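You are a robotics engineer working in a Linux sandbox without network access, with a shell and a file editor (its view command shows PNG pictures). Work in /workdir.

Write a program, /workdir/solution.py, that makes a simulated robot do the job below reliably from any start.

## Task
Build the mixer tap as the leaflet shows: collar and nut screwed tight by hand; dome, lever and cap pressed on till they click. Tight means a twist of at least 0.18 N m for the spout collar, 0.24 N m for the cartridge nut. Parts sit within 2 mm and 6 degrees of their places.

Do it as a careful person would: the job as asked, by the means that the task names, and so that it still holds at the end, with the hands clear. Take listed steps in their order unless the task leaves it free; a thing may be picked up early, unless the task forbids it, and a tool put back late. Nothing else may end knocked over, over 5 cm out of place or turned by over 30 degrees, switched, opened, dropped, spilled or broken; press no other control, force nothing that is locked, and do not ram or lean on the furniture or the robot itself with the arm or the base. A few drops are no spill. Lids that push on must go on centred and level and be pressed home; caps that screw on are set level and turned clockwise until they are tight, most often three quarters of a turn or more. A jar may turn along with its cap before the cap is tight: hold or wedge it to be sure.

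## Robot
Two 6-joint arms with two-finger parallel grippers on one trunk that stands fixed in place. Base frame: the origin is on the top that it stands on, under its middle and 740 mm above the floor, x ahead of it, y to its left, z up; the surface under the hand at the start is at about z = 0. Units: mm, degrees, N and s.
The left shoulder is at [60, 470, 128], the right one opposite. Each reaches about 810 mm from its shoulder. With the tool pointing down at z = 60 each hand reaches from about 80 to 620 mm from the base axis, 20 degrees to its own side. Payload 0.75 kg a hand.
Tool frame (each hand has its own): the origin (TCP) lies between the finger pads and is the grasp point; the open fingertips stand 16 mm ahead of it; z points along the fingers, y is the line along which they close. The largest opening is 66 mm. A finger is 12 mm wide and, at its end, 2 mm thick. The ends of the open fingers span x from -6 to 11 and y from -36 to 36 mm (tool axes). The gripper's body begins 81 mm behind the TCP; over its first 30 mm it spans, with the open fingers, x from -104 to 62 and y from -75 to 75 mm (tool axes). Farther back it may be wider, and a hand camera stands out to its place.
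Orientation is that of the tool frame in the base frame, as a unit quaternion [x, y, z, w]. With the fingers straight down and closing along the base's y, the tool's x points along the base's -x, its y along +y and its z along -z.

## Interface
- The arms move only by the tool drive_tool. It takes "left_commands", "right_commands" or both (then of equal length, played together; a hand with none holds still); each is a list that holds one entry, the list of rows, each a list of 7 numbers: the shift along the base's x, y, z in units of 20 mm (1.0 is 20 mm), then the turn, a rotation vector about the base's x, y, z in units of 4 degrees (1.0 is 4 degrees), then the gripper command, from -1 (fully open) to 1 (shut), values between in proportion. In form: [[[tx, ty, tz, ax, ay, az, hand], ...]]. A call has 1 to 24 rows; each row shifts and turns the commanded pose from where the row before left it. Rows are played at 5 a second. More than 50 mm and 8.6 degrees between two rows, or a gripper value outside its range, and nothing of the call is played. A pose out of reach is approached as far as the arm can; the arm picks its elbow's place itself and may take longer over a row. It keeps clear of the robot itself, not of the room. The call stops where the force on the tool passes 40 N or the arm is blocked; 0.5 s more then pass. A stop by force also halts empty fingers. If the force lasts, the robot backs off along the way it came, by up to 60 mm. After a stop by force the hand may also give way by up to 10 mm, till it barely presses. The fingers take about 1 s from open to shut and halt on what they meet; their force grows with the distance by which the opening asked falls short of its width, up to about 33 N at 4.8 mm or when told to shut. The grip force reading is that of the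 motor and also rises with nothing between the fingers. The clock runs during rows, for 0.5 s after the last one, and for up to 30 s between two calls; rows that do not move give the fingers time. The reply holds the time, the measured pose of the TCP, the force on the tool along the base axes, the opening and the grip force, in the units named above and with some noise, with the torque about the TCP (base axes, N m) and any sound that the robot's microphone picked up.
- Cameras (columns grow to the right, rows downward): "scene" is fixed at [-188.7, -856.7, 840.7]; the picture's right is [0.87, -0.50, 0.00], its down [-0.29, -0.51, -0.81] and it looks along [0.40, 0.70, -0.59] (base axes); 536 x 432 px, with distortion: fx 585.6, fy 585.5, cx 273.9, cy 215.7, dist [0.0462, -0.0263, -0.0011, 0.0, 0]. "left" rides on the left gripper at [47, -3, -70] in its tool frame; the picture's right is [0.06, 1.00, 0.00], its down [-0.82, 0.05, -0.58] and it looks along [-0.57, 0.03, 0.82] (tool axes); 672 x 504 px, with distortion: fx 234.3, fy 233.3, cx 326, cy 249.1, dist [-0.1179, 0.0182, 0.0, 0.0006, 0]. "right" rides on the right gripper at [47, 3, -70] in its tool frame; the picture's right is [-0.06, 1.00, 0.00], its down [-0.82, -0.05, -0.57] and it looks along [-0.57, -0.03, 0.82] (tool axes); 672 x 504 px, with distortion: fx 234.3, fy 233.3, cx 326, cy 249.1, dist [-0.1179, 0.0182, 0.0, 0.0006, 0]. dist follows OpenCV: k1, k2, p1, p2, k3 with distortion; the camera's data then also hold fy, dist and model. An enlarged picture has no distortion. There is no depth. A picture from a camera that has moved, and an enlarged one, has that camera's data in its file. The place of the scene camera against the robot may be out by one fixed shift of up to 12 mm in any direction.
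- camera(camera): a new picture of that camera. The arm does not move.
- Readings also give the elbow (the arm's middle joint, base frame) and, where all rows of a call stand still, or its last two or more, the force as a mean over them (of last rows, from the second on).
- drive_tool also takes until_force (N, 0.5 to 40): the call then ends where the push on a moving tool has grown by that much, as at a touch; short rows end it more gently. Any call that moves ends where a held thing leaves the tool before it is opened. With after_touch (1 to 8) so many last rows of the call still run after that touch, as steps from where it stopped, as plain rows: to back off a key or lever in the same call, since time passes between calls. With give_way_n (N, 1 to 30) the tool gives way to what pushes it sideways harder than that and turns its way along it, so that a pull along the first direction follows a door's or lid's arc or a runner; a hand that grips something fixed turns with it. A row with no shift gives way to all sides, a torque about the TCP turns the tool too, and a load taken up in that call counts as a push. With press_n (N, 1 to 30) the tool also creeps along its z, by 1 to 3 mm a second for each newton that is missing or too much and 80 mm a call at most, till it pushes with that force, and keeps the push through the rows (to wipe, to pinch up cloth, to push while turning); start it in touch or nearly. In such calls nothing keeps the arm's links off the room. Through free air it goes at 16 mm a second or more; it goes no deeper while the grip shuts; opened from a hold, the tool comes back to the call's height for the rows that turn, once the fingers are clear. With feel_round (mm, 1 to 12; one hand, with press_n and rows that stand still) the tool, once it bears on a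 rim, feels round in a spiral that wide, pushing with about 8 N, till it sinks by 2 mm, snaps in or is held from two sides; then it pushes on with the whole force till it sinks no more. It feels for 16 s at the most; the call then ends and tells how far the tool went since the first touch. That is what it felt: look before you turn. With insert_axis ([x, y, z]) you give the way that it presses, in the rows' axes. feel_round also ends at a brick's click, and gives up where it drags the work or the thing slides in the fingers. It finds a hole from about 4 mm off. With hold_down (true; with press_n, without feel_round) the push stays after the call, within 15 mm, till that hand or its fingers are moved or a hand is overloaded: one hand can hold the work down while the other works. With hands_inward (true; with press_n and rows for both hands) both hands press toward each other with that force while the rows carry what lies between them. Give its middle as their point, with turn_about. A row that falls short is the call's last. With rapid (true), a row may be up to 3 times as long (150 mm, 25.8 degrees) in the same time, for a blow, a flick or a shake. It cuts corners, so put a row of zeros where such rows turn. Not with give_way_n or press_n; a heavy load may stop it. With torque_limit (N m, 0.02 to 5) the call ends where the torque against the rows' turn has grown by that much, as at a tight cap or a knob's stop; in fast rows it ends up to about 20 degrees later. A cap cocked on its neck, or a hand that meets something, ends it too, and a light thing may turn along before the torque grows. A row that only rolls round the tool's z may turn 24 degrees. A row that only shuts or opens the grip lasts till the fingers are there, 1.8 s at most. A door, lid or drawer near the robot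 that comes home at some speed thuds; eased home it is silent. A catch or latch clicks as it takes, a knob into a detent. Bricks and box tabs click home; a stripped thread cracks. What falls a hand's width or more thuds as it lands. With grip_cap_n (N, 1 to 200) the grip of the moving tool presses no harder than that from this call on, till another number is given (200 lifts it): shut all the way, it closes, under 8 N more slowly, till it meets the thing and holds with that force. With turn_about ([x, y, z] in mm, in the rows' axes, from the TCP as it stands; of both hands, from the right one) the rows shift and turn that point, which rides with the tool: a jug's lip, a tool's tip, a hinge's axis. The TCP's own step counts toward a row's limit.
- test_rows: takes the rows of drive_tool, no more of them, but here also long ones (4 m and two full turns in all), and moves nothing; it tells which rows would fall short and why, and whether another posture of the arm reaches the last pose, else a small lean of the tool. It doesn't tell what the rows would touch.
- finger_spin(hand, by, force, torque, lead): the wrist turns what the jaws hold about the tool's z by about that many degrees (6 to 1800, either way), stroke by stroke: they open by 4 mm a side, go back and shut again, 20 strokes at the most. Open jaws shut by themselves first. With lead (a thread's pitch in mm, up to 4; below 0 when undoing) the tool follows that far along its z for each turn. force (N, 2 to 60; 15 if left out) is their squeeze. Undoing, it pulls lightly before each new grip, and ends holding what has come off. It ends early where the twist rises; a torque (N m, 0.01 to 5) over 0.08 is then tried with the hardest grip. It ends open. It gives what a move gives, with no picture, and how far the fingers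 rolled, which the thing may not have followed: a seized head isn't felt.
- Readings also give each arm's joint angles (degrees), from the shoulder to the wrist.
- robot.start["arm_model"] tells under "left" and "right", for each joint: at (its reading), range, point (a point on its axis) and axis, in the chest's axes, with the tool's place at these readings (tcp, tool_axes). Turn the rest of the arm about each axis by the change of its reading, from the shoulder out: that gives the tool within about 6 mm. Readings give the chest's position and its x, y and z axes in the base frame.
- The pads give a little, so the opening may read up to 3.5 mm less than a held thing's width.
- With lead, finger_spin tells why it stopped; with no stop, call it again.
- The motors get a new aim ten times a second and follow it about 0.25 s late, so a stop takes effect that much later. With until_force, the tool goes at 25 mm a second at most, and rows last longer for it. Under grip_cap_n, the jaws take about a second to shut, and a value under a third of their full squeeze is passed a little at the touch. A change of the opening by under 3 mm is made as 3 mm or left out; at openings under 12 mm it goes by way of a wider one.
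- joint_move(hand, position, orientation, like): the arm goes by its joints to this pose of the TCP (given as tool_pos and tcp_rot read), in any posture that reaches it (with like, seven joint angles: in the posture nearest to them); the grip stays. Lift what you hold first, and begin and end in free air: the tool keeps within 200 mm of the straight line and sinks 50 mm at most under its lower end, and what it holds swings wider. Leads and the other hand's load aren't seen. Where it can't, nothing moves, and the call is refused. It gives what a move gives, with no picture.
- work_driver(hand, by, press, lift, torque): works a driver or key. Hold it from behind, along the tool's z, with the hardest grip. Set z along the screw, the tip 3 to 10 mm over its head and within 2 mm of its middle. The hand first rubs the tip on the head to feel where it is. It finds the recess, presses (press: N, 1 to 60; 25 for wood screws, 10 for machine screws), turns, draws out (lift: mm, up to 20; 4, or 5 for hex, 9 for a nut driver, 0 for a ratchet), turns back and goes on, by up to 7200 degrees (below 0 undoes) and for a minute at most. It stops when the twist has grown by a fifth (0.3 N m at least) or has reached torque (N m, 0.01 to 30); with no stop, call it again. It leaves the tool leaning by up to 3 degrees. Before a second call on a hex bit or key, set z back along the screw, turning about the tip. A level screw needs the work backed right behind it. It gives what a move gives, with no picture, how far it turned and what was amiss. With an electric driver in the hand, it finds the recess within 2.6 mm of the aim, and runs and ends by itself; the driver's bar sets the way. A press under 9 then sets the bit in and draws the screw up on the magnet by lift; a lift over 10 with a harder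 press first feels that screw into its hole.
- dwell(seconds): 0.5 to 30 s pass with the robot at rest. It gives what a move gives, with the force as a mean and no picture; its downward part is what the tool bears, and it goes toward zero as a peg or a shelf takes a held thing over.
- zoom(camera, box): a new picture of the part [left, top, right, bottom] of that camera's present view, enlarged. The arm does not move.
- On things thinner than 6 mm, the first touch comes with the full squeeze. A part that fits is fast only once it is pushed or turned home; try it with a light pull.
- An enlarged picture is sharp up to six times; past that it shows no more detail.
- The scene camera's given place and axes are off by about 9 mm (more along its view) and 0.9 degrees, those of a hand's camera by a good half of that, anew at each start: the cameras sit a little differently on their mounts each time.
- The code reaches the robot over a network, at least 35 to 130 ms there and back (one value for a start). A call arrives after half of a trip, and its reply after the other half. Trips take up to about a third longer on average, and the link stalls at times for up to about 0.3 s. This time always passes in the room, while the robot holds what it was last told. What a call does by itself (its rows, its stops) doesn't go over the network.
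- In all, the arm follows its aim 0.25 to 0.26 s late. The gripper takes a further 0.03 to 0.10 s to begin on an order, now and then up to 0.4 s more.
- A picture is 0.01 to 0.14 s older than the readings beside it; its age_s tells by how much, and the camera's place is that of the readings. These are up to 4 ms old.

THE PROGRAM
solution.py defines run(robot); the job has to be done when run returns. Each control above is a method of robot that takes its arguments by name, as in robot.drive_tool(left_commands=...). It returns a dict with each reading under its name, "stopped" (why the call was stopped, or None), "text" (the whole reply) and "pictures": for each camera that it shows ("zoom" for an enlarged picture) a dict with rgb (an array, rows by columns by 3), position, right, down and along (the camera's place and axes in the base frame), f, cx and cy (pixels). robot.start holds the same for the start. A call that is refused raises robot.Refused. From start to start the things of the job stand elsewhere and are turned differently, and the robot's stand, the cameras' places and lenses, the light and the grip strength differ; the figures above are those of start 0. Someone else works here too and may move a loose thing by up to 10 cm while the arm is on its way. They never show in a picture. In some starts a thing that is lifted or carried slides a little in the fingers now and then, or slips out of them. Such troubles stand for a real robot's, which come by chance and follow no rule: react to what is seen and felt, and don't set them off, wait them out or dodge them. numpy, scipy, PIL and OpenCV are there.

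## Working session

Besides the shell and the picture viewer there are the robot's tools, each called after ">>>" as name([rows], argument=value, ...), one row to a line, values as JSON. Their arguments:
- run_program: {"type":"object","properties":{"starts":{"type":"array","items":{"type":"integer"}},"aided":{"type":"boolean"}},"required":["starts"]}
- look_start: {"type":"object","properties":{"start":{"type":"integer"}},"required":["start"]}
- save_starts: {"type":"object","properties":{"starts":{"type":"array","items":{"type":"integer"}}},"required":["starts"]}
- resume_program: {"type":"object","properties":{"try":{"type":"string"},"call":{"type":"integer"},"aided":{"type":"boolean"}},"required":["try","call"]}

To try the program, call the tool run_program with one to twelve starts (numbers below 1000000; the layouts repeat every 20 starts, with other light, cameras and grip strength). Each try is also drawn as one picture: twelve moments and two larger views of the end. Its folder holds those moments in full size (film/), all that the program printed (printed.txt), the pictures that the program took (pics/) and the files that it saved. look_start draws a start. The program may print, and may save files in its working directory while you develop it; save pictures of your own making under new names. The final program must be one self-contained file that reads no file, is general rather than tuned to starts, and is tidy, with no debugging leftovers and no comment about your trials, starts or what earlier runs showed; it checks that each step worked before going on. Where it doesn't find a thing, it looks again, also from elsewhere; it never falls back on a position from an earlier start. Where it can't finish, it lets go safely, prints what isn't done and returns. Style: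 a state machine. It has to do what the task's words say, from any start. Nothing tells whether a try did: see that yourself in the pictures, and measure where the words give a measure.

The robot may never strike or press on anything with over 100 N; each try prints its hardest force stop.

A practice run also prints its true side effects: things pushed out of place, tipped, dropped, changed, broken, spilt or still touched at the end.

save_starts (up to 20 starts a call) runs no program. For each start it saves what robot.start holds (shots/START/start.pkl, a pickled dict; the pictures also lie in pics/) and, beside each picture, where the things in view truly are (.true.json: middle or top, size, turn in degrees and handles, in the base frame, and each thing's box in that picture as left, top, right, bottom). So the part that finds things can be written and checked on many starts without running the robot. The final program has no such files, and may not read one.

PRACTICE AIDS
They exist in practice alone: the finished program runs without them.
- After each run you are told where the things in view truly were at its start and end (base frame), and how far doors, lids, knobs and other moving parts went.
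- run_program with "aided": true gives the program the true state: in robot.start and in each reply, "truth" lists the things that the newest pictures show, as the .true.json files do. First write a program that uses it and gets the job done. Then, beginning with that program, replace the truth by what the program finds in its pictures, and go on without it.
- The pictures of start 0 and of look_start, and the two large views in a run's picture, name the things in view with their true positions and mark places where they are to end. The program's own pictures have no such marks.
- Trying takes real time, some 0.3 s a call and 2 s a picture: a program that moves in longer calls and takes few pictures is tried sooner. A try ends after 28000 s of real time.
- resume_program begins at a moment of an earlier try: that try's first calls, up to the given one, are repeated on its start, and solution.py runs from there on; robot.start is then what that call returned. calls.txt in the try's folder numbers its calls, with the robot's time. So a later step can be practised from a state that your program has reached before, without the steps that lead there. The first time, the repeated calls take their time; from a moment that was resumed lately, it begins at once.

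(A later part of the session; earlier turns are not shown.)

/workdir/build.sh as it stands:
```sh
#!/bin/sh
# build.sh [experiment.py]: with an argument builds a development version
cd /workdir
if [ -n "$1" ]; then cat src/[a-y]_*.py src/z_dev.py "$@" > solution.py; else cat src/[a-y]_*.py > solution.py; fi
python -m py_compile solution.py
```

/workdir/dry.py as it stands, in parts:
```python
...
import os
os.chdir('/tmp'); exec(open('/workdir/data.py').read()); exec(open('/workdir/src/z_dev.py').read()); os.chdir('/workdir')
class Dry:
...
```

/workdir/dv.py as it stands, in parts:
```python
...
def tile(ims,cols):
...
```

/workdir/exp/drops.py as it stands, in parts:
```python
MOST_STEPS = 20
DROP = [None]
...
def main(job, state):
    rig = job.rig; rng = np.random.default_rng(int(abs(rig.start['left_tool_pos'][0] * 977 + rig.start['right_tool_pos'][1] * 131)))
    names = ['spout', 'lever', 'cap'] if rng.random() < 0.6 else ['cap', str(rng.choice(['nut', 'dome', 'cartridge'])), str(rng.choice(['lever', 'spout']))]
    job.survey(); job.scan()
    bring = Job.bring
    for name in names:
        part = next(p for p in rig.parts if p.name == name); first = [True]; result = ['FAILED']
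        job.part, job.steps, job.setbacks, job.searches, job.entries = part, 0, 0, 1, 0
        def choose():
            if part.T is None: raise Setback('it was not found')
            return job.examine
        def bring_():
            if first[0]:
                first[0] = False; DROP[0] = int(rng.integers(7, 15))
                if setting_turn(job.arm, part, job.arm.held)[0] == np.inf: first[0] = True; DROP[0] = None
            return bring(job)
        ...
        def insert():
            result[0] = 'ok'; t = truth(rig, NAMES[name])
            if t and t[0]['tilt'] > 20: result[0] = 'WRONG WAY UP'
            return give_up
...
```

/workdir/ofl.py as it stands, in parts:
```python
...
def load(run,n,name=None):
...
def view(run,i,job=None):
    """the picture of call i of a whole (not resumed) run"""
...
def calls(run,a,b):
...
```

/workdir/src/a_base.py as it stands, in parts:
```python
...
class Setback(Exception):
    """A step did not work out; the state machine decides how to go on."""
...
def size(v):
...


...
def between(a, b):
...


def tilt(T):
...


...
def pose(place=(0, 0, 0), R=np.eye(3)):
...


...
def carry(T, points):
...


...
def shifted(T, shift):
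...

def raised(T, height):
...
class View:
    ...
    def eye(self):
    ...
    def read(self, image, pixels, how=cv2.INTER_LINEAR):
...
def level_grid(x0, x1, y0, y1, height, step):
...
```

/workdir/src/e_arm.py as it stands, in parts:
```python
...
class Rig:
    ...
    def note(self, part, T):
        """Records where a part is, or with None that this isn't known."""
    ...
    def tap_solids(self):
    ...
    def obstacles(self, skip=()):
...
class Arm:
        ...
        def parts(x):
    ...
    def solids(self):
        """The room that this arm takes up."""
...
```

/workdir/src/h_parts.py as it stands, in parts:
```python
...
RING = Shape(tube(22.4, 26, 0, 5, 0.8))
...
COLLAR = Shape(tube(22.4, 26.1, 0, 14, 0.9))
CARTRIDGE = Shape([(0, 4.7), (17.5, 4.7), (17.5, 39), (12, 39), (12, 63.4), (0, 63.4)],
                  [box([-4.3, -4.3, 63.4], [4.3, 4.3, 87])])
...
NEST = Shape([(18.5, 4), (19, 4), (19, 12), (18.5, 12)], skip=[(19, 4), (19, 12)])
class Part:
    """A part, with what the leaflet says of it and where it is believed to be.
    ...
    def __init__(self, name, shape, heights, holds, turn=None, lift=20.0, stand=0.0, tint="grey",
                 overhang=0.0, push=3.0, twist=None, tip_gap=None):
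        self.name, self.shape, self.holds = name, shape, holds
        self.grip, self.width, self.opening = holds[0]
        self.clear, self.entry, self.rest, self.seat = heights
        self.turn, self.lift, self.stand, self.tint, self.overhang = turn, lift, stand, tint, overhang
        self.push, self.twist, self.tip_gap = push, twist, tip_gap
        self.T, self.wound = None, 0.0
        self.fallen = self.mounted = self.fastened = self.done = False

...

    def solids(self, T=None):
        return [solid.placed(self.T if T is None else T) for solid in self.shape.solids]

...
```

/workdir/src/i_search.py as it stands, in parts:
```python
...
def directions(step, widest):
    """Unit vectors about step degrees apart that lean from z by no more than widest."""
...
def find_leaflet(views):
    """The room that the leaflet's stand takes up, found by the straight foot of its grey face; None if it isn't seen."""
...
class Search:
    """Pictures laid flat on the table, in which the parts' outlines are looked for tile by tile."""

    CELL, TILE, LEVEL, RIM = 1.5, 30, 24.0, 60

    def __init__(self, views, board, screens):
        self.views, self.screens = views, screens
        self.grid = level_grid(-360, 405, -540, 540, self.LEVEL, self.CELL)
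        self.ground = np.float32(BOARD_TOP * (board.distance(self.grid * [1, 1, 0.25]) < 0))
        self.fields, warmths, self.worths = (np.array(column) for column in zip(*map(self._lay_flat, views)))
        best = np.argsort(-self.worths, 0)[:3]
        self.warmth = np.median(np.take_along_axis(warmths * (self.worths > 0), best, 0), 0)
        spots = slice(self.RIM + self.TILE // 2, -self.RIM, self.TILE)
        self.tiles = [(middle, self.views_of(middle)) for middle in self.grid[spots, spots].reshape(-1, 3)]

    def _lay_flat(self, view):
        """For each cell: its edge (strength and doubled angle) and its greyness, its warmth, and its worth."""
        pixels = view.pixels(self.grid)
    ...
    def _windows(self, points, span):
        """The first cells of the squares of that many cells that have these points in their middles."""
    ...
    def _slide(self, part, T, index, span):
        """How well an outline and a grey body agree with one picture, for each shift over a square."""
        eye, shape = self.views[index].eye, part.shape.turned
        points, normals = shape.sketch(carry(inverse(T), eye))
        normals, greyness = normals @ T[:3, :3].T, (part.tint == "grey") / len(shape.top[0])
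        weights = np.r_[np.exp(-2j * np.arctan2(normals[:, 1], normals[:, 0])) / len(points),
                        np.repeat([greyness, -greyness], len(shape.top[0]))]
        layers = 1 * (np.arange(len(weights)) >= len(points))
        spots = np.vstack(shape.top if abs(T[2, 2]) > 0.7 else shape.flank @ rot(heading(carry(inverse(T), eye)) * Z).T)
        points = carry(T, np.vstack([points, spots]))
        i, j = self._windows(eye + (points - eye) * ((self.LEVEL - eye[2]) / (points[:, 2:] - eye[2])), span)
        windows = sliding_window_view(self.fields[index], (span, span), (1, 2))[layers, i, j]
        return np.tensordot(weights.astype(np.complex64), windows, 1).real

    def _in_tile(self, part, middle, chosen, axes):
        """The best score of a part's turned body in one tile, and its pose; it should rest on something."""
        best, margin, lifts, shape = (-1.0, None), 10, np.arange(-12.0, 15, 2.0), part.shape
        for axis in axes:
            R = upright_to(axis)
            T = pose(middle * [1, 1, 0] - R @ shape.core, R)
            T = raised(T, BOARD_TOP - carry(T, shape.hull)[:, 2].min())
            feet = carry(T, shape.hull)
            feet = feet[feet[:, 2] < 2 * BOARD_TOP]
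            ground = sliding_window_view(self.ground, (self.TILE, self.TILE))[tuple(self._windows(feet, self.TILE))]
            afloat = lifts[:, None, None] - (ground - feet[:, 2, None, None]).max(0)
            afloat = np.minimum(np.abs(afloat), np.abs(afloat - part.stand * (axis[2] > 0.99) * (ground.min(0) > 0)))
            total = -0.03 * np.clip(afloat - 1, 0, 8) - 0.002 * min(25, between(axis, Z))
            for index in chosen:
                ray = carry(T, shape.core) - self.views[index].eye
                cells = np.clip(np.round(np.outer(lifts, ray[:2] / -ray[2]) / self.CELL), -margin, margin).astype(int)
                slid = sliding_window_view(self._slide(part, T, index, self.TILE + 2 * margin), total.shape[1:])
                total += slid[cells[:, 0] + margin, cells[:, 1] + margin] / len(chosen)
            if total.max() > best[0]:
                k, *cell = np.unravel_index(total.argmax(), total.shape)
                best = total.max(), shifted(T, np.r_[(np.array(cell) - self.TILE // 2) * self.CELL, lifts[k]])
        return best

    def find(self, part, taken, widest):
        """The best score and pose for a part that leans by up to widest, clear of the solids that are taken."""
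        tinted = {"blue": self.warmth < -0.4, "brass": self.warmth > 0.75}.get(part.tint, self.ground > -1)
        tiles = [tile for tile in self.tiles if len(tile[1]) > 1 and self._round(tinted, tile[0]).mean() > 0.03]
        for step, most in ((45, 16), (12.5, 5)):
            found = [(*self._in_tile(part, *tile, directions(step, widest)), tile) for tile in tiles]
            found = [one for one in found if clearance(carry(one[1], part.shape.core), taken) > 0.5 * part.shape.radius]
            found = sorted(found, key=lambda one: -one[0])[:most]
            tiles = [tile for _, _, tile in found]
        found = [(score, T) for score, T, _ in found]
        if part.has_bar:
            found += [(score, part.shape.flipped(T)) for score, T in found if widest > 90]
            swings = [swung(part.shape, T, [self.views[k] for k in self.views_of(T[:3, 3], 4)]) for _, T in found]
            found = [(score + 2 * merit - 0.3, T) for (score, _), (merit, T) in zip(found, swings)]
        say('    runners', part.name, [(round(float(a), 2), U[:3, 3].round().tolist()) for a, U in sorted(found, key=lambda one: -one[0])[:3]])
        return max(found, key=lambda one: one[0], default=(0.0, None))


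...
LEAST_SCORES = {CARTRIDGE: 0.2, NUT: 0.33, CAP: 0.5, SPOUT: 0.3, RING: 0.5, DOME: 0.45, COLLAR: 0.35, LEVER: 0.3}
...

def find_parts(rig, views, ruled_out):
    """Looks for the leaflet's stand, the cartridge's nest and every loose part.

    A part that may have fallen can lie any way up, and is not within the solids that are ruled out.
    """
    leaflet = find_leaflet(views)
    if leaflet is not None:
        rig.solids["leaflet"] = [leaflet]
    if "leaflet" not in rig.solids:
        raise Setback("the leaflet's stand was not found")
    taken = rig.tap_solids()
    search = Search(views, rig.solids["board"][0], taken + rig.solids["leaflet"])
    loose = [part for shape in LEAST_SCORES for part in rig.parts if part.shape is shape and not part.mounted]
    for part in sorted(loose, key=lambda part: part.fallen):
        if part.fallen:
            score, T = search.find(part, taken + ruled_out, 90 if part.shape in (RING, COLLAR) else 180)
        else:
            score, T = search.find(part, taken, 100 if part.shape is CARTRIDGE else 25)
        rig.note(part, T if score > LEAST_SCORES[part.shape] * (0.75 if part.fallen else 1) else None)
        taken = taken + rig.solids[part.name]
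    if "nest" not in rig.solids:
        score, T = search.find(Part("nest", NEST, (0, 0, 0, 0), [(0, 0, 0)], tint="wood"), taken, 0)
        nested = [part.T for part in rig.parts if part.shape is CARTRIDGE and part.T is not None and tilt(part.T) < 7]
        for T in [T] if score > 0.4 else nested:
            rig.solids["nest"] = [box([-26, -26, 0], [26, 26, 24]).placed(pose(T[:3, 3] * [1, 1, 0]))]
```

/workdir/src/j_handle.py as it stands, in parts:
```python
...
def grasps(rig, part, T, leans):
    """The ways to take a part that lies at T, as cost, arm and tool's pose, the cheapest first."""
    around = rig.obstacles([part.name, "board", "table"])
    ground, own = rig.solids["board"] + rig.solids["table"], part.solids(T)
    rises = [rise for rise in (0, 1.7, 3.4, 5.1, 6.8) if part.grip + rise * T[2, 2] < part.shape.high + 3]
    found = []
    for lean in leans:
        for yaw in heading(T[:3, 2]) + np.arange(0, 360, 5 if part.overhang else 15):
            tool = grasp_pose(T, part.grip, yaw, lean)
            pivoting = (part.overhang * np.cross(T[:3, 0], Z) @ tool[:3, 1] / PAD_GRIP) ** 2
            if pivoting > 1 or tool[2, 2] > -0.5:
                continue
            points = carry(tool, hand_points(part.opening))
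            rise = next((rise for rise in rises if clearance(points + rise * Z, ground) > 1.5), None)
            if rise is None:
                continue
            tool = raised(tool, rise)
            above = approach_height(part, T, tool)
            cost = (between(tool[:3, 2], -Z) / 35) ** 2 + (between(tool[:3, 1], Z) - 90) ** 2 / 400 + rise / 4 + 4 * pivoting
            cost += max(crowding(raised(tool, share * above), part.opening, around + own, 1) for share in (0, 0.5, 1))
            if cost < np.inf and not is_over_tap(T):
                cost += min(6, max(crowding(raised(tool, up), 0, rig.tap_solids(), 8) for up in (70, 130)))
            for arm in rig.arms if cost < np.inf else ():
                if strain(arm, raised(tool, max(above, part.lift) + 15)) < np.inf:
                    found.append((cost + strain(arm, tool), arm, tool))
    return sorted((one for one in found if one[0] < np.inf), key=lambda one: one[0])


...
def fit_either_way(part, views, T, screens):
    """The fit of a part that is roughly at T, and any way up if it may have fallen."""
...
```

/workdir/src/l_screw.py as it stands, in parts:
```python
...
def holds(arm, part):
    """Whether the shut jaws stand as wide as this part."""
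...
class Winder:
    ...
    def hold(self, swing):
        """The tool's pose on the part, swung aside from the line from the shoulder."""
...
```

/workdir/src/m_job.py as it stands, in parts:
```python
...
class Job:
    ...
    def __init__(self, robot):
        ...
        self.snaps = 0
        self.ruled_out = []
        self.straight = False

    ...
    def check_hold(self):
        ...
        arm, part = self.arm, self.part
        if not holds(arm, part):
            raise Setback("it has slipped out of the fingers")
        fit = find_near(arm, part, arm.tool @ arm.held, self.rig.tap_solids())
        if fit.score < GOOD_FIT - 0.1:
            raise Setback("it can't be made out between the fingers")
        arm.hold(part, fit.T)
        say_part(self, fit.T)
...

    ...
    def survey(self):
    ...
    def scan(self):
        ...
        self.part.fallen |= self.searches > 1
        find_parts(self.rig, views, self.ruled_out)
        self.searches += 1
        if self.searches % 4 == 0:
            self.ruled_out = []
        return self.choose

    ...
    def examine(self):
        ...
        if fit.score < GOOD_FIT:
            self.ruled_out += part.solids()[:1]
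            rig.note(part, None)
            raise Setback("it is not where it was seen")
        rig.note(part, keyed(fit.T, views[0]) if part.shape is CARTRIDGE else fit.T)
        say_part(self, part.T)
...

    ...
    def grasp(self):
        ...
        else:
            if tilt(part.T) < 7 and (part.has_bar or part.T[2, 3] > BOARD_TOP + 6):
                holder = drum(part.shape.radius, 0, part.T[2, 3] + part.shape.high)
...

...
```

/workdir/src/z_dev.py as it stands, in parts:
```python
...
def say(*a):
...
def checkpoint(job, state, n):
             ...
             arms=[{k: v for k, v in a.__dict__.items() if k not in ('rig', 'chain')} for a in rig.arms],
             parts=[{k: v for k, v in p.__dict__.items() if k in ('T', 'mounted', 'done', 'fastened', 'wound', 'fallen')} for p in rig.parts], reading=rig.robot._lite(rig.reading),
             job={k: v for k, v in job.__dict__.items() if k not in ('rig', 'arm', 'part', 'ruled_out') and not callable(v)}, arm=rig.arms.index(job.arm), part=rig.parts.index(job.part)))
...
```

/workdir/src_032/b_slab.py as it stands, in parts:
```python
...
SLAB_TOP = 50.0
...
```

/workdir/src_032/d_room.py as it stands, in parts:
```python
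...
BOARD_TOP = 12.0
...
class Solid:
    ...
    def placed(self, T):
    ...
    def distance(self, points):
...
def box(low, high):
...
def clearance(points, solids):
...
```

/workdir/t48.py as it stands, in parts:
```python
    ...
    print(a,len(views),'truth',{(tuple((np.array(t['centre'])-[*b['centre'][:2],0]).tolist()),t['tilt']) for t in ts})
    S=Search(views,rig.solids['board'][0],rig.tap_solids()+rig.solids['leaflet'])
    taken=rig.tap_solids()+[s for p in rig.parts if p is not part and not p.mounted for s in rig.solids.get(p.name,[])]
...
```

```bash
cd /workdir && export OMP_NUM_THREADS=1 OPENBLAS_NUM_THREADS=1
(python t48.py 034_start201:72:spout 034_start201:100:spout 034_start201:123:spout 034_start201:213:lever 034_start201:284:cap > /tmp/o1.txt 2>&1 &
python t48.py 032_start104:605:cap 032_start104:629:cap 034_start200:70:cap 034_start200:94:cap 034_start200:266:lever > /tmp/o2.txt 2>&1; wait); cat /tmp/o1.txt /tmp/o2.txt
```

```text
034_start201:72:spout 10 truth {((26.0, 224.0, 32.0), 90)}
    runners spout [(0.49, [107.0, 200.0, 40.0]), (0.19, [97.0, 245.0, 38.0]), (0.11, [105.0, 225.0, 57.0])]
   found 0.49 [ 26.5  224.24  31.02] 93
034_start201:100:spout 10 truth {((26.0, 224.0, 32.0), 90)}
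    runners spout [(0.29, [118.0, 221.0, 57.0]), (0.26, [-102.0, 263.0, 62.0]), (0.25, [-99.0, 265.0, 15.0])]
   found 0.29 [ 46.46 241.68  97.45] 117
034_start201:123:spout 10 truth {((26.0, 224.0, 32.0), 90)}
    runners spout [(0.55, [105.0, 200.0, 40.0]), (0.3, [95.0, 245.0, 38.0]), (0.14, [246.0, -159.0, 28.0])]
   found 0.55 [ 25.   224.24  31.02] 93
034_start201:213:lever 10 truth {((47.0, -218.0, 23.0), 22)}
    runners lever [(0.61, [93.0, -229.0, 20.0]), (0.58, [91.0, -224.0, 16.0]), (0.54, [86.0, -226.0, 40.0])]
   found 0.61 [  48.41 -218.17   21.83] 25
034_start201:284:cap 10 truth {((-32.0, -196.0, 19.0), 0)}
    runners cap [(0.84, [-32.0, -195.0, 17.0]), (0.57, [-104.0, 112.0, 19.0]), (0.55, [218.0, 254.0, 9.0])]
   found 0.84 [ -31.31 -195.     19.  ] 0
032_start104:605:cap 10 truth {((-148.0, -274.0, 19.0), 180)}
    runners cap [(0.6, [210.0, -178.0, 9.0]), (0.59, [210.0, -187.0, 9.0]), (0.58, [-146.0, -269.0, 18.0])]
   found 0.6 [ 210.19 -180.      9.66] 75
032_start104:629:cap 10 truth {((-148.0, -274.0, 19.0), 180)}
    runners cap [(0.97, [-146.0, -276.0, 17.0]), (0.65, [208.0, -176.0, 11.0]), (0.61, [209.0, -185.0, 9.0])]
   found 0.97 [-145.31 -276.     19.  ] 0
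034_start200:70:cap 10 truth {((36.0, -127.0, 20.0), 41)}
    runners cap [(0.55, [208.0, -284.0, 12.0]), (0.48, [198.0, -269.0, 12.0]), (0.44, [233.0, 137.0, 9.0])]
   found 0.55 [ 208.66 -282.09   10.69] 112
034_start200:94:cap 10 truth {((36.0, -127.0, 20.0), 41)}
    runners cap [(0.67, [36.0, -127.0, 17.0]), (0.56, [246.0, 136.0, 11.0]), (0.5, [200.0, -283.0, 9.0])]
   found 0.67 [  36.19 -127.5    19.68] 13
034_start200:266:lever 10 truth {((26.0, -136.0, 26.0), 14)}
    runners lever [(0.68, [62.0, -105.0, 22.0]), (0.46, [202.0, -253.0, 19.0]), (0.36, [51.0, -108.0, 43.0])]
   found 0.68 [  88.51 -114.67   59.32] 30
```

```bash
cd /workdir && sed -n 1,105p src/d_room.py && grep -n "SLAB_TOP =\|BOARD_TOP =\|BOARD_HALF\b.*=\|SLAB_HALF.*=" src/*.py && grep -n "solids\[" src/f_survey.py
```

```text
# ---------------------------------------------------------------- keeping clear of things

OPEN = 66.0
BOARD_TOP = 12.0
BOARD_HALF = np.array([160.0, 400.0])
COLUMN_TOP = 163.0


class Solid:
    """A box or a cylinder along its own z."""

    def __init__(self, T, half, is_round):
        self.T, self.half, self.is_round = T, np.array(half, float), is_round

    def placed(self, T):
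        return Solid(T @ self.T, self.half, self.is_round)

    def distance(self, points):
        p = np.abs((points - self.T[:3, 3]) @ self.T[:3, :3])
        if self.is_round:
            p = np.stack([np.hypot(p[..., 0], p[..., 1]), p[..., 2]], -1)
        p = p - self.half
        return np.linalg.norm(np.maximum(p, 0), axis=-1) + np.minimum(p.max(-1), 0)

    def lines(self, eye):
        """The ends of the edges: a box's twelve, or a cylinder's sides from an eye and chords of its top."""
        if self.is_round:
            seen = carry(inverse(self.T), eye)
            angle = np.degrees(np.arccos(min(1.0, self.half[0] / size(seen[:2]))))
            ends = [[self.half[0] * along(heading(seen) + side * angle) + end * self.half[1] * Z for end in (-1, 1)]
                    for side in (-1, 1)]
            ends += [[self.half[0] * along(a + b) + self.half[1] * Z for b in (0, 18)] for a in range(0, 360, 18)]
        else:
            ends = [[np.roll([end, a, b], k) * self.half for end in (-1, 1)]
                    for k in range(3) for a in (-1, 1) for b in (-1, 1)]
        return carry(self.T, ends)

    def skin(self, step=12.0):
        """Points spread over the surface."""
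        spans = [np.linspace(-h, h, int(2 * h / step) + 2) for h in self.half]
        if self.is_round:
            angles = np.linspace(0, 360, int(6.3 * self.half[0] / step) + 6, endpoint=False)
            points = [self.half[0] * along(a) + z * Z for a in angles for z in spans[1]]
        else:
            points = np.stack(np.meshgrid(*spans), -1).reshape(-1, 3)
            points = points[(np.abs(points) == self.half).any(1)]
        return carry(self.T, points)


def box(low, high):
    return Solid(pose(np.add(low, high) / 2), np.subtract(high, low) / 2, False)


def drum(radius, bottom, top):
    return Solid(pose((bottom + top) / 2 * Z), [radius, (top - bottom) / 2], True)


def upright_to(axis):
    """The least turn that takes z to this axis."""
    return rot(unit(np.cross(Z, axis) + 1e-9 * X) * between(Z, axis))


def rod(radius, a, b):
    run = np.subtract(b, a)
    return Solid(pose(np.add(a, b) / 2, upright_to(run)), [radius, size(run) / 2], True)


def clearance(points, solids):
    return min((solid.distance(points).min() for solid in solids), default=np.inf)


def finger_section(z, opening):
    """A finger's span in x and y of the tool, at a depth z."""
    back = np.minimum(17.0 - z, 62.0)
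    return (-1.5 - 0.39 * back, 8.5 + 0.35 * back,
            opening / 2 + 0.08 * back, opening / 2 + 3.0 + 0.40 * back)


HAND_BODY = [box([-30, -75, -125], [30, 75, -81]), box([35, -12, -95], [62, 12, -62]),
             box([-104, -28, -150], [-30, 28, -90]), box([-30, -35, -230], [30, 35, -125])]
BODY_POINTS = np.concatenate([solid.skin(22.0) for solid in HAND_BODY])


def hand_points(opening):
    points = []
    for z in (17, 9, 0, -10, -20, -32, -45, -62):
        x0, x1, y0, y1 = finger_section(z, opening)
        points += [[x, side * y, z] for x in (x0, (x0 + x1) / 2, x1) for y in (y0, y1) for side in (-1, 1)]
    return np.vstack([points, BODY_POINTS])


def clear_of_fingers(view, tool, opening, margin):
    """The mask of the pixels that the camera's own hand does not cover."""
    height, width = view.grey.shape
    pixels = np.stack(np.meshgrid(np.arange(1.5, width, 4), np.arange(1.5, height, 4)), -1)
    rays, eye = view.rays(pixels) @ tool[:3, :3], carry(inverse(tool), view.eye)
    covered = rays[..., 2] < 0.16
    for z in np.arange(17.0 + margin, eye[2] + 4, -1.5):
        x, y = np.moveaxis(eye[:2] + rays[..., :2] * (z - eye[2]) / np.maximum(rays[..., 2:], 0.16), -1, 0)
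        x0, x1, y0, y1 = finger_section(min(z, 17.0), opening)
        covered |= (x > x0 - margin) & (x < x1 + margin) & (np.abs(y) > y0 - margin) & (np.abs(y) < y1 + margin)
    free = cv2.resize((~covered).astype(np.uint8), (width, height), interpolation=cv2.INTER_NEAREST)
    return cv2.erode(free, np.ones((5, 5)), borderValue=0)
src/b_slab.py:5:SLAB_TOP = 50.0
src/b_slab.py:6:SLAB_HALF = np.array([75.0, 85.0])
src/d_room.py:6:BOARD_TOP = 12.0
src/d_room.py:7:BOARD_HALF = np.array([160.0, 400.0])
44:    rig.solids["unseen"] = [box([-200, -450, 0], [200, 450, 110]), box([-120, -150, 0], [120, 150, 175]),
52:            del rig.solids["unseen"]
53:            rig.solids["board"] = [box([*-BOARD_HALF, 0], [*BOARD_HALF, BOARD_TOP])]
54:            rig.solids["slab"] = [box([*-SLAB_HALF, 0], [*SLAB_HALF, SLAB_TOP])]
55:            rig.solids["column"] = [drum(26, SLAB_TOP, 90), drum(22.5, 90, COLUMN_TOP)]
```

```bash
cd /workdir && python - <<'EOF'
def sub(f,a,b):
    s=open(f).read(); assert s.count(a)==1,(f,a,s.count(a)); open(f,'w').write(s.replace(a,b))
f='src/i_search.py'
sub(f,'''    """Pictures laid flat on the table, in which the parts' outlines are looked for tile by tile."""

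    CELL, TILE, LEVEL, RIM = 1.5, 30, 24.0, 60

    def __init__(self, views, board, screens):
        self.views, self.screens = views, screens
        self.grid = level_grid(-360, 405, -540, 540, self.LEVEL, self.CELL)
        self.ground = np.float32(BOARD_TOP * (board.distance(self.grid * [1, 1, 0.25]) < 0))
''','''    """Pictures laid flat over an area round the board or the slab, in which the parts' outlines are sought tile by tile."""

    CELL, TILE, RIM = 1.5, 30, 60

    def __init__(self, views, support, area, screens):
        self.views, self.screens = views, [solid for solid in screens if solid is not support]
        self.floor = 2 * support.half[2]
        self.level = self.floor + 12
        self.grid = level_grid(*area, self.level, self.CELL)
        self.ground = np.float32(self.floor * (support.distance(self.grid - 18 * Z) < 0))
''')
sub(f,'(self.LEVEL - eye[2])','(self.level - eye[2])')
sub(f,'''    def _in_tile(self, part, middle, chosen, axes):
        """The best score of a part's turned body in one tile, and its pose; it should rest on something."""
        best, margin, lifts, shape = (-1.0, None), 10, np.arange(-12.0, 15, 2.0), part.shape
        for axis in axes:
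''','''    def _in_tile(self, part, middle, chosen, axes, taken):
        """The best score of a part's turned body in one tile, and its pose; it should rest on something."""
        best, margin, lifts, shape = (-1.0, None), 10, np.arange(-12.0, 15, 2.0), part.shape
        i, j = self._windows(middle, self.TILE)
        room = np.min([solid.distance(self.grid[i:i + self.TILE, j:j + self.TILE]) for solid in taken], 0)
        for axis in axes:
''')
sub(f,'''raised(T, BOARD_TOP - carry(T, shape.hull)[:, 2].min())
            feet = carry(T, shape.hull)
            feet = feet[feet[:, 2] < 2 * BOARD_TOP]''','''raised(T, self.floor - carry(T, shape.hull)[:, 2].min())
            feet = carry(T, shape.hull)
            feet = feet[feet[:, 2] < self.level]''')
sub(f,"total = -0.03 * np.clip(afloat - 1, 0, 8) - 0.002 * min(25, between(axis, Z))","total = -0.03 * np.clip(afloat - 1, 0, 8) - 0.002 * min(25, between(axis, Z)) - 9 * (room < shape.radius / 2)")
sub(f,'''            found = [(*self._in_tile(part, *tile, directions(step, widest)), tile) for tile in tiles]
            found = [one for one in found if clearance(carry(one[1], part.shape.core), taken) > 0.5 * part.shape.radius]
            found = sorted(found, key=lambda one: -one[0])[:most]
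''','''            found = [(*self._in_tile(part, *tile, directions(step, widest), taken), tile) for tile in tiles]
            found = sorted((one for one in found if one[1] is not None), key=lambda one: -one[0])[:most]
''')
sub(f,'''    taken = rig.tap_solids()
    search = Search(views, rig.solids["board"][0], taken + rig.solids["leaflet"])
''','''    taken = rig.tap_solids() + rig.solids["leaflet"]
    search = Search(views, rig.solids["board"][0], (-360, 405, -540, 540), taken)
    on_slab = Search(views, rig.solids["slab"][0], (-180, 180, -180, 180), taken)
''')
sub(f,'''            score, T = search.find(part, taken + ruled_out, 90 if part.shape in (RING, COLLAR) else 180)
''','''            widest = 90 if part.shape in (RING, COLLAR) else 180
            score, T = max((where.find(part, taken + ruled_out, widest) for where in (search, on_slab)), key=lambda one: one[0])
''')
f='src/j_handle.py'
sub(f,'''    around = rig.obstacles([part.name, "board", "table"])
    ground, own = rig.solids["board"] + rig.solids["table"], part.solids(T)
''','''    beneath = ["board", "table"] + ["slab"] * bool(T[2, 3] > SLAB_TOP - 5)
    around = rig.obstacles([part.name] + beneath)
    ground, own = [solid for name in beneath for solid in rig.solids[name]], part.solids(T)
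''')
sub('src/m_job.py',"if tilt(part.T) < 7 and (part.has_bar or","if not part.fallen and tilt(part.T) < 7 and (part.has_bar or")
s=open('t48.py').read()
s=s[:s.index("    S=Search(")]+'''    base=rig.tap_solids()+rig.solids['leaflet']
    taken=base+[s for p in rig.parts if p is not part and not p.mounted for s in rig.solids.get(p.name,[])]
    for S in (Search(views,rig.solids['board'][0],(-360,405,-540,540),base),Search(views,rig.solids['slab'][0],(-180,180,-180,180),base)):
        sc,T=S.find(part,taken,90 if part.shape in (RING,COLLAR) else 180)
        if T is not None: print('   found',round(sc,2),carry(T,part.shape.middle),round(tilt(T)),flush=True)
'''
open('t48.py','w').write(s)
EOF
grep -n "def level_grid" -A6 src/*.py
export OMP_NUM_THREADS=1 OPENBLAS_NUM_THREADS=1
(python t48.py 034_start201:72:spout 034_start201:100:spout 034_start201:213:lever 034_start200:266:lever > /tmp/o1.txt 2>&1 &
python t48.py 032_start104:605:cap 032_start104:154:ring 034_start200:70:cap 034_start200:94:cap > /tmp/o2.txt 2>&1; wait); cat /tmp/o1.txt /tmp/o2.txt
```

```text
src/a_base.py:194:def level_grid(x0, x1, y0, y1, height, step):
src/a_base.py-195-    x, y = np.meshgrid(np.arange(x0, x1 + 1e-6, step), np.arange(y0, y1 + 1e-6, step), indexing="ij")
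src/a_base.py-196-    return np.stack([x, y, np.full_like(x, height)], -1)
src/a_base.py-197-
src/a_base.py-198-
src/a_base.py-199-def blur(image, sigma):
src/a_base.py-200-    return cv2.GaussianBlur(np.asarray(image, np.float32), (0, 0), sigma)
034_start201:72:spout 10 truth {((26.0, 224.0, 32.0), 90)}
    runners spout [(0.49, [107.0, 200.0, 40.0]), (0.35, [115.0, 202.0, 37.0]), (0.19, [97.0, 245.0, 38.0])]
   found 0.49 [ 26.5  224.24  31.02] 93
    runners spout [(0.18, [67.0, -17.0, 70.0]), (0.17, [67.0, 48.0, 70.0]), (0.13, [67.0, 31.0, 70.0])]
   found 0.18 [133.13  10.17  24.16] 68
034_start201:100:spout 10 truth {((26.0, 224.0, 32.0), 90)}
    runners spout [(0.29, [118.0, 221.0, 57.0]), (0.26, [-102.0, 263.0, 62.0]), (0.25, [-99.0, 265.0, 15.0])]
   found 0.29 [ 46.46 241.68  97.45] 117
    runners spout [(0.14, [-2.0, -78.0, 70.0]), (0.11, [25.0, -102.0, 100.0]), (0.1, [-15.0, -74.0, 71.0])]
   found 0.14 [ 79.52 -56.47  78.31] 50
034_start201:213:lever 10 truth {((47.0, -218.0, 23.0), 22)}
    runners lever [(0.61, [93.0, -229.0, 20.0]), (0.58, [91.0, -224.0, 16.0]), (0.54, [86.0, -226.0, 40.0])]
   found 0.61 [  48.41 -218.17   21.83] 25
    runners lever [(0.19, [27.0, 96.0, 76.0]), (0.15, [37.0, 80.0, 61.0]), (0.15, [-58.0, 31.0, 67.0])]
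   found 0.19 [23.49 50.84 87.19] 130
034_start200:266:lever 10 truth {((26.0, -136.0, 26.0), 14)}
    runners lever [(0.68, [62.0, -105.0, 22.0]), (0.46, [202.0, -253.0, 19.0]), (0.36, [51.0, -108.0, 43.0])]
   found 0.68 [  88.51 -114.67   59.32] 30
    runners lever [(0.27, [-24.0, 32.0, 64.0]), (0.23, [39.0, 17.0, 69.0]), (0.2, [-58.0, 32.0, 69.0])]
   found 0.27 [-55.54  22.45  97.1 ] 50
032_start104:605:cap 10 truth {((-148.0, -274.0, 19.0), 180)}
    runners cap [(0.6, [207.0, -176.0, 13.0]), (0.58, [208.0, -188.0, 11.0]), (0.58, [-146.0, -269.0, 18.0])]
   found 0.6 [ 207.19 -178.5    12.17] 100
    runners cap [(0.59, [-68.0, 49.0, 59.0]), (0.57, [-40.0, 76.0, 59.0]), (0.39, [59.0, 47.0, 59.0])]
   found 0.59 [-68.83  51.06  59.55] 87
032_start104:154:ring 10 truth {((1.0, 0.0, 93.0), 1), ((10.0, 291.0, 24.0), 22)}
    runners upper slide ring [(0.87, [10.0, 290.0, 18.0]), (0.52, [193.0, -162.0, 25.0]), (0.48, [194.0, -6.0, 25.0])]
   found 0.87 [ 10.5  291.    19.98] 13
    runners upper slide ring [(0.48, [25.0, -92.0, 75.0]), (0.36, [-83.0, 73.0, 75.0]), (0.28, [-83.0, -66.0, 70.0])]
   found 0.48 [ 24.   -90.    75.69] 75
034_start200:70:cap 10 truth {((36.0, -127.0, 20.0), 41)}
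    runners cap [(0.5, [200.0, -283.0, 9.0]), (0.48, [198.0, -269.0, 12.0]), (0.43, [215.0, -68.0, 11.0])]
   found 0.5 [ 201.14 -280.58    9.49] 87
    runners cap [(0.44, [-69.0, 49.0, 59.0]), (0.43, [29.0, 83.0, 57.0]), (0.4, [-38.0, 76.0, 59.0])]
   found 0.44 [-68.81  51.02  59.6 ] 87
034_start200:94:cap 10 truth {((36.0, -127.0, 20.0), 41)}
    runners cap [(0.67, [36.0, -127.0, 17.0]), (0.5, [200.0, -283.0, 9.0]), (0.47, [232.0, 139.0, 11.0])]
   found 0.67 [  36.19 -127.5    19.68] 13
    runners cap [(0.65, [-29.0, 78.0, 59.0]), (0.49, [-61.0, 37.0, 57.0]), (0.41, [67.0, -76.0, 57.0])]
   found 0.65 [-29.86  79.57  59.81] 75
```

```bash
cd /workdir && python - <<'EOF'
def sub(f,a,b):
    s=open(f).read(); assert s.count(a)==1,(f,a,s.count(a)); open(f,'w').write(s.replace(a,b))
f='src/i_search.py'
sub(f,'''        normals, greyness = normals @ T[:3, :3].T, (part.tint == "grey") / len(shape.top[0])
''','''        normals, greyness = normals @ T[:3, :3].T, (part.tint == "grey" and self.floor < SLAB_TOP) / len(shape.top[0])
''')
sub(f,'''    def find(self, part, taken, widest):
        """The best score and pose for a part that leans by up to widest, clear of the solids that are taken."""
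''','''    def find(self, part, taken, widest, least):
        """The likeliest poses of a part that leans by up to widest, clear of the solids that are taken."""
''')
sub(f,'''        say('    runners', part.name, [(round(float(a), 2), U[:3, 3].round().tolist()) for a, U in sorted(found, key=lambda one: -one[0])[:3]])
        return max(found, key=lambda one: one[0], default=(0.0, None))
''','''        say('    runners', part.name, [(round(float(a), 2), carry(U, part.shape.middle).round().tolist()) for a, U in sorted(found, key=lambda one: -one[0])[:3]])
        leads = []
        for score, T in sorted(found, key=lambda one: -one[0]):
            if score > least and all(size(carry(T, part.shape.core) - carry(U, part.shape.core)) > 20 for U in leads):
                leads.append(T)
        return leads
''')
s=open(f).read(); a=s.index('def find_parts(')
s=s[:a]+'''def find_parts(rig, views):
    """Looks for the leaflet's stand, the cartridge's nest and every loose part.

    A part that may have fallen can lie any way up, also on the slab, and gets several leads to be examined.
    """
    leaflet = find_leaflet(views)
    if leaflet is not None:
        rig.solids["leaflet"] = [leaflet]
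    if "leaflet" not in rig.solids:
        raise Setback("the leaflet's stand was not found")
    taken = rig.tap_solids() + rig.solids["leaflet"]
    on_board = Search(views, rig.solids["board"][0], (-360, 405, -540, 540), taken)
    on_slab = Search(views, rig.solids["slab"][0], (-180, 180, -180, 180), taken)
    loose = [part for shape in LEAST_SCORES for part in rig.parts if part.shape is shape and not part.mounted]
    for part in sorted(loose, key=lambda part: part.fallen):
        least = LEAST_SCORES[part.shape]
        if part.fallen:
            widest = 90 if part.shape in (RING, COLLAR) else 180
            part.leads = on_board.find(part, taken, widest, 0.75 * least)[:3]
            part.leads[1:1] = on_slab.find(part, taken, widest, 0.2)[:1]
        else:
            part.leads = on_board.find(part, taken, 100 if part.shape is CARTRIDGE else 25, least)[:1]
        rig.note(part, part.next_lead())
        taken = taken + rig.solids[part.name]
    if "nest" not in rig.solids:
        nests = on_board.find(Part("nest", NEST, (0, 0, 0, 0), [(0, 0, 0)], tint="wood"), taken, 0, 0.4)[:1]
        nested = [part.T for part in rig.parts if part.shape is CARTRIDGE and part.T is not None and tilt(part.T) < 7]
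        for T in nests or nested:
            rig.solids["nest"] = [box([-26, -26, 0], [26, 26, 24]).placed(pose(T[:3, 3] * [1, 1, 0]))]
'''
open(f,'w').write(s)
f='src/h_parts.py'
sub(f,"self.T, self.wound = None, 0.0","self.T, self.leads, self.wound = None, [], 0.0")
sub(f,'''    def solids(self, T=None):''','''    def next_lead(self):
        return self.leads.pop(0) if self.leads else None

    def solids(self, T=None):''')
f='src/m_job.py'
sub(f,'''        self.ruled_out = []
        self.straight''','''        self.straight''')
sub(f,'''        find_parts(self.rig, views, self.ruled_out)
        self.searches += 1
        if self.searches % 4 == 0:
            self.ruled_out = []
''','''        find_parts(self.rig, views)
        self.searches += 1
''')
sub(f,'''            self.ruled_out = []
''','')
sub(f,'''            self.ruled_out += part.solids()[:1]
            rig.note(part, None)
            raise Setback("it is not where it was seen")
''','''            rig.note(part, part.next_lead())
            raise Setback("it is not where it was seen")
        part.leads = []
''')
s=open('t48.py').read()
s=s.replace("sc,T=S.find(part,taken,90 if part.shape in (RING,COLLAR) else 180)","Ts=S.find(part,taken,90 if part.shape in (RING,COLLAR) else 180,0.2)").replace("if T is not None: print('   found',round(sc,2),carry(T,part.shape.middle),round(tilt(T)),flush=True)","print('   leads',[(carry(T,part.shape.middle).round(),round(tilt(T))) for T in Ts],flush=True)")
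open('t48.py','w').write(s)
sub('src/z_dev.py',"'wound', 'fallen')","'wound', 'fallen', 'leads')")
EOF
grep -n ruled_out src/*.py dry.py exp/drops.py
export OMP_NUM_THREADS=1 OPENBLAS_NUM_THREADS=1
(python t48.py 034_start201:72:spout 034_start201:213:lever  > /tmp/o1.txt 2>&1 &
python t48.py 032_start104:605:cap 032_start104:154:ring 034_start200:94:cap > /tmp/o2.txt 2>&1; wait); cat /tmp/o1.txt /tmp/o2.txt | grep -v leads
```

```text
src/z_dev.py:51:             job={k: v for k, v in job.__dict__.items() if k not in ('rig', 'arm', 'part', 'ruled_out') and not callable(v)}, arm=rig.arms.index(job.arm), part=rig.parts.index(job.part)))
034_start201:72:spout 10 truth {((26.0, 224.0, 32.0), 90)}
    runners spout [(0.49, [27.0, 224.0, 31.0]), (0.35, [34.0, 226.0, 44.0]), (0.19, [79.0, 202.0, 108.0])]
    runners spout [(0.13, [134.0, 21.0, 20.0]), (0.11, [127.0, 4.0, 29.0]), (0.07, [131.0, -2.0, 38.0])]
034_start201:213:lever 10 truth {((47.0, -218.0, 23.0), 22)}
    runners lever [(0.61, [48.0, -218.0, 22.0]), (0.58, [47.0, -218.0, 29.0]), (0.54, [50.0, -216.0, 13.0])]
    runners lever [(0.2, [110.0, 3.0, 39.0]), (0.04, [31.0, 10.0, 83.0]), (0.01, [28.0, 20.0, 101.0])]
032_start104:605:cap 10 truth {((-148.0, -274.0, 19.0), 180)}
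    runners cap [(0.6, [207.0, -178.0, 12.0]), (0.58, [209.0, -186.0, 10.0]), (0.58, [-145.0, -270.0, 20.0])]
    runners cap [(0.33, [-52.0, 59.0, 58.0]), (0.25, [-45.0, 50.0, 60.0]), (0.23, [-78.0, -46.0, 58.0])]
032_start104:154:ring 10 truth {((1.0, 0.0, 93.0), 1), ((10.0, 291.0, 24.0), 22)}
    runners upper slide ring [(0.87, [10.0, 291.0, 20.0]), (0.52, [195.0, -164.0, 26.0]), (0.48, [192.0, -6.0, 26.0])]
    runners upper slide ring [(0.23, [-87.0, -2.0, 72.0]), (0.17, [-82.0, -54.0, 74.0]), (0.17, [-87.0, 61.0, 70.0])]
034_start200:94:cap 10 truth {((36.0, -127.0, 20.0), 41)}
    runners cap [(0.67, [36.0, -128.0, 20.0]), (0.5, [201.0, -281.0, 10.0]), (0.47, [231.0, 136.0, 12.0])]
    runners cap [(0.25, [30.0, -29.0, 58.0]), (0.24, [-43.0, -52.0, 60.0]), (0.23, [70.0, -21.0, 61.0])]
```

```bash
cd /workdir && python - <<'EOF'
s=open('exp/drops.py').read()
a=s.index("    names = ['spout'"); b=s.index("    job.survey()")
s=s[:a]+"""    W = {'spout': 3.5, 'cap': 3, 'lever': 2, 'cartridge': 2, 'collar': 1.2, 'lower slide ring': 1, 'nut': 1.2, 'dome': 1}
    names = [str(n) for n in rng.choice(list(W), 3, False, np.array(list(W.values())) / sum(W.values()))]
"""+s[b:]
s=s.replace("MOST_STEPS = 20","MOST_STEPS = 26").replace("rng.integers(7, 15)","rng.integers(7, 19)")
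s=s.replace("if t and t[0]['tilt'] > 20:","if t and min(x['tilt'] for x in t if x['centre'][2] > 140) > 20:")
open('exp/drops.py','w').write(s)
EOF
sed -i "s/if t and min(x\['tilt'\] for x in t if x\['centre'\]\[2\] > 140) > 20:/if t and max(t, key=lambda x: x['centre'][2])['tilt'] > 20:/" exp/drops.py; grep -n "WRONG" exp/drops.py
export OMP_NUM_THREADS=1 OPENBLAS_NUM_THREADS=1
cat > t49.py <<'EOF'
exec(open('ofl.py').read())
run='034_start200'
job,st=load(run,32,'scan') if 0 else load(run,94,'scan'); rig=job.rig
views=[view(run,i,job) for i in calls(run,94,115)]
for v in views: v.screens=[]
rig.parts[-1].fallen=True; rig.solids.pop('nest'); t=time.time()
find_parts(rig,views); print(time.time()-t, rig.solids.get('nest')[0].T[:3,3], [(p.name,None if p.T is None else p.T[:3,3].round(),len(p.leads)) for p in rig.parts])
v=view(run,118,job); p=rig.parts[-1]; t=time.time()
f=fit_either_way(p,[v],p.T,rig.tap_solids()); print(f.score,tilt(f.T),time.time()-t)
for d in ([0,25,0],[25,-10,0],[10,-25,10]):
    f=fit_either_way(p,[v],shifted(p.T,np.array(d,float)),rig.tap_solids()); print(d,f.score,f.count)
EOF
python t49.py | grep -v runners; python dry.py 0 | tail -3
```

```text
33:            if t and max(t, key=lambda x: x['centre'][2])['tilt'] > 20: result[0] = 'WRONG WAY UP'
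136.992938041687 [ -28.5 -159.    12. ] [('lower slide ring', array([ 99., 270.,  24.]), 0), ('spout', array([122., 171.,  12.]), 0), ('upper slide ring', array([-108.,  240.,   24.]), 0), ('collar', array([ 10., 270.,  12.]), 0), ('cartridge', array([ 108., -108.,   11.]), 0), ('nut', array([  50., -160.,   12.]), 0), ('dome', array([ 118., -193.,   12.]), 0), ('lever', array([ 120., -261.,   12.]), 0), ('cap', array([  36., -127.,   17.]), 3)]
   either way 0.66 41 0.53 69
0.6550684637525402 40.63052031883939 21.358207941055298
   either way 0.29 58 0.53 112
[0, 25, 0] 0.5250237854193409 39
   either way 0.32 67 0.44 95
[25, -10, 0] 0.4430342397417549 47
   either way 0.37 47 0.31 131
[10, -25, 10] 0.37217694947729313 66
The tap is built.
0 779s cpu132 views10 lowe l15/25 c0.0 spou l-95/30 c0.7 uppe l15/25 c0.0 coll l2/25 c0.1 half58 w1112 cart r123/34 c0.7 nut r2/26 c0.2 half58 w1112 dome r60/23 c0.1 leve r30/28 c0.5 cap r-15/25 c0.2 straightened
```

```bash
cd /workdir && python - <<'EOF'
def sub(f,a,b):
    s=open(f).read(); assert s.count(a)==1,(f,a,s.count(a)); open(f,'w').write(s.replace(a,b))
f='src/m_job.py'
sub(f,'''        part.leads = []
''','')
sub(f,'''        if not holds(arm, part):
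            raise Setback("the fingers did not close on it")
        arm.hold(part, part.T)
        rig.solids[part.name] = []
''','''        if not holds(arm, part):
            rig.note(part, part.next_lead() if part.leads else part.T)
            raise Setback("the fingers did not close on it")
        arm.hold(part, part.T)
        rig.solids[part.name], part.leads = [], []
''')
EOF
./build.sh exp/drops.py
```

```text
(no output)
```

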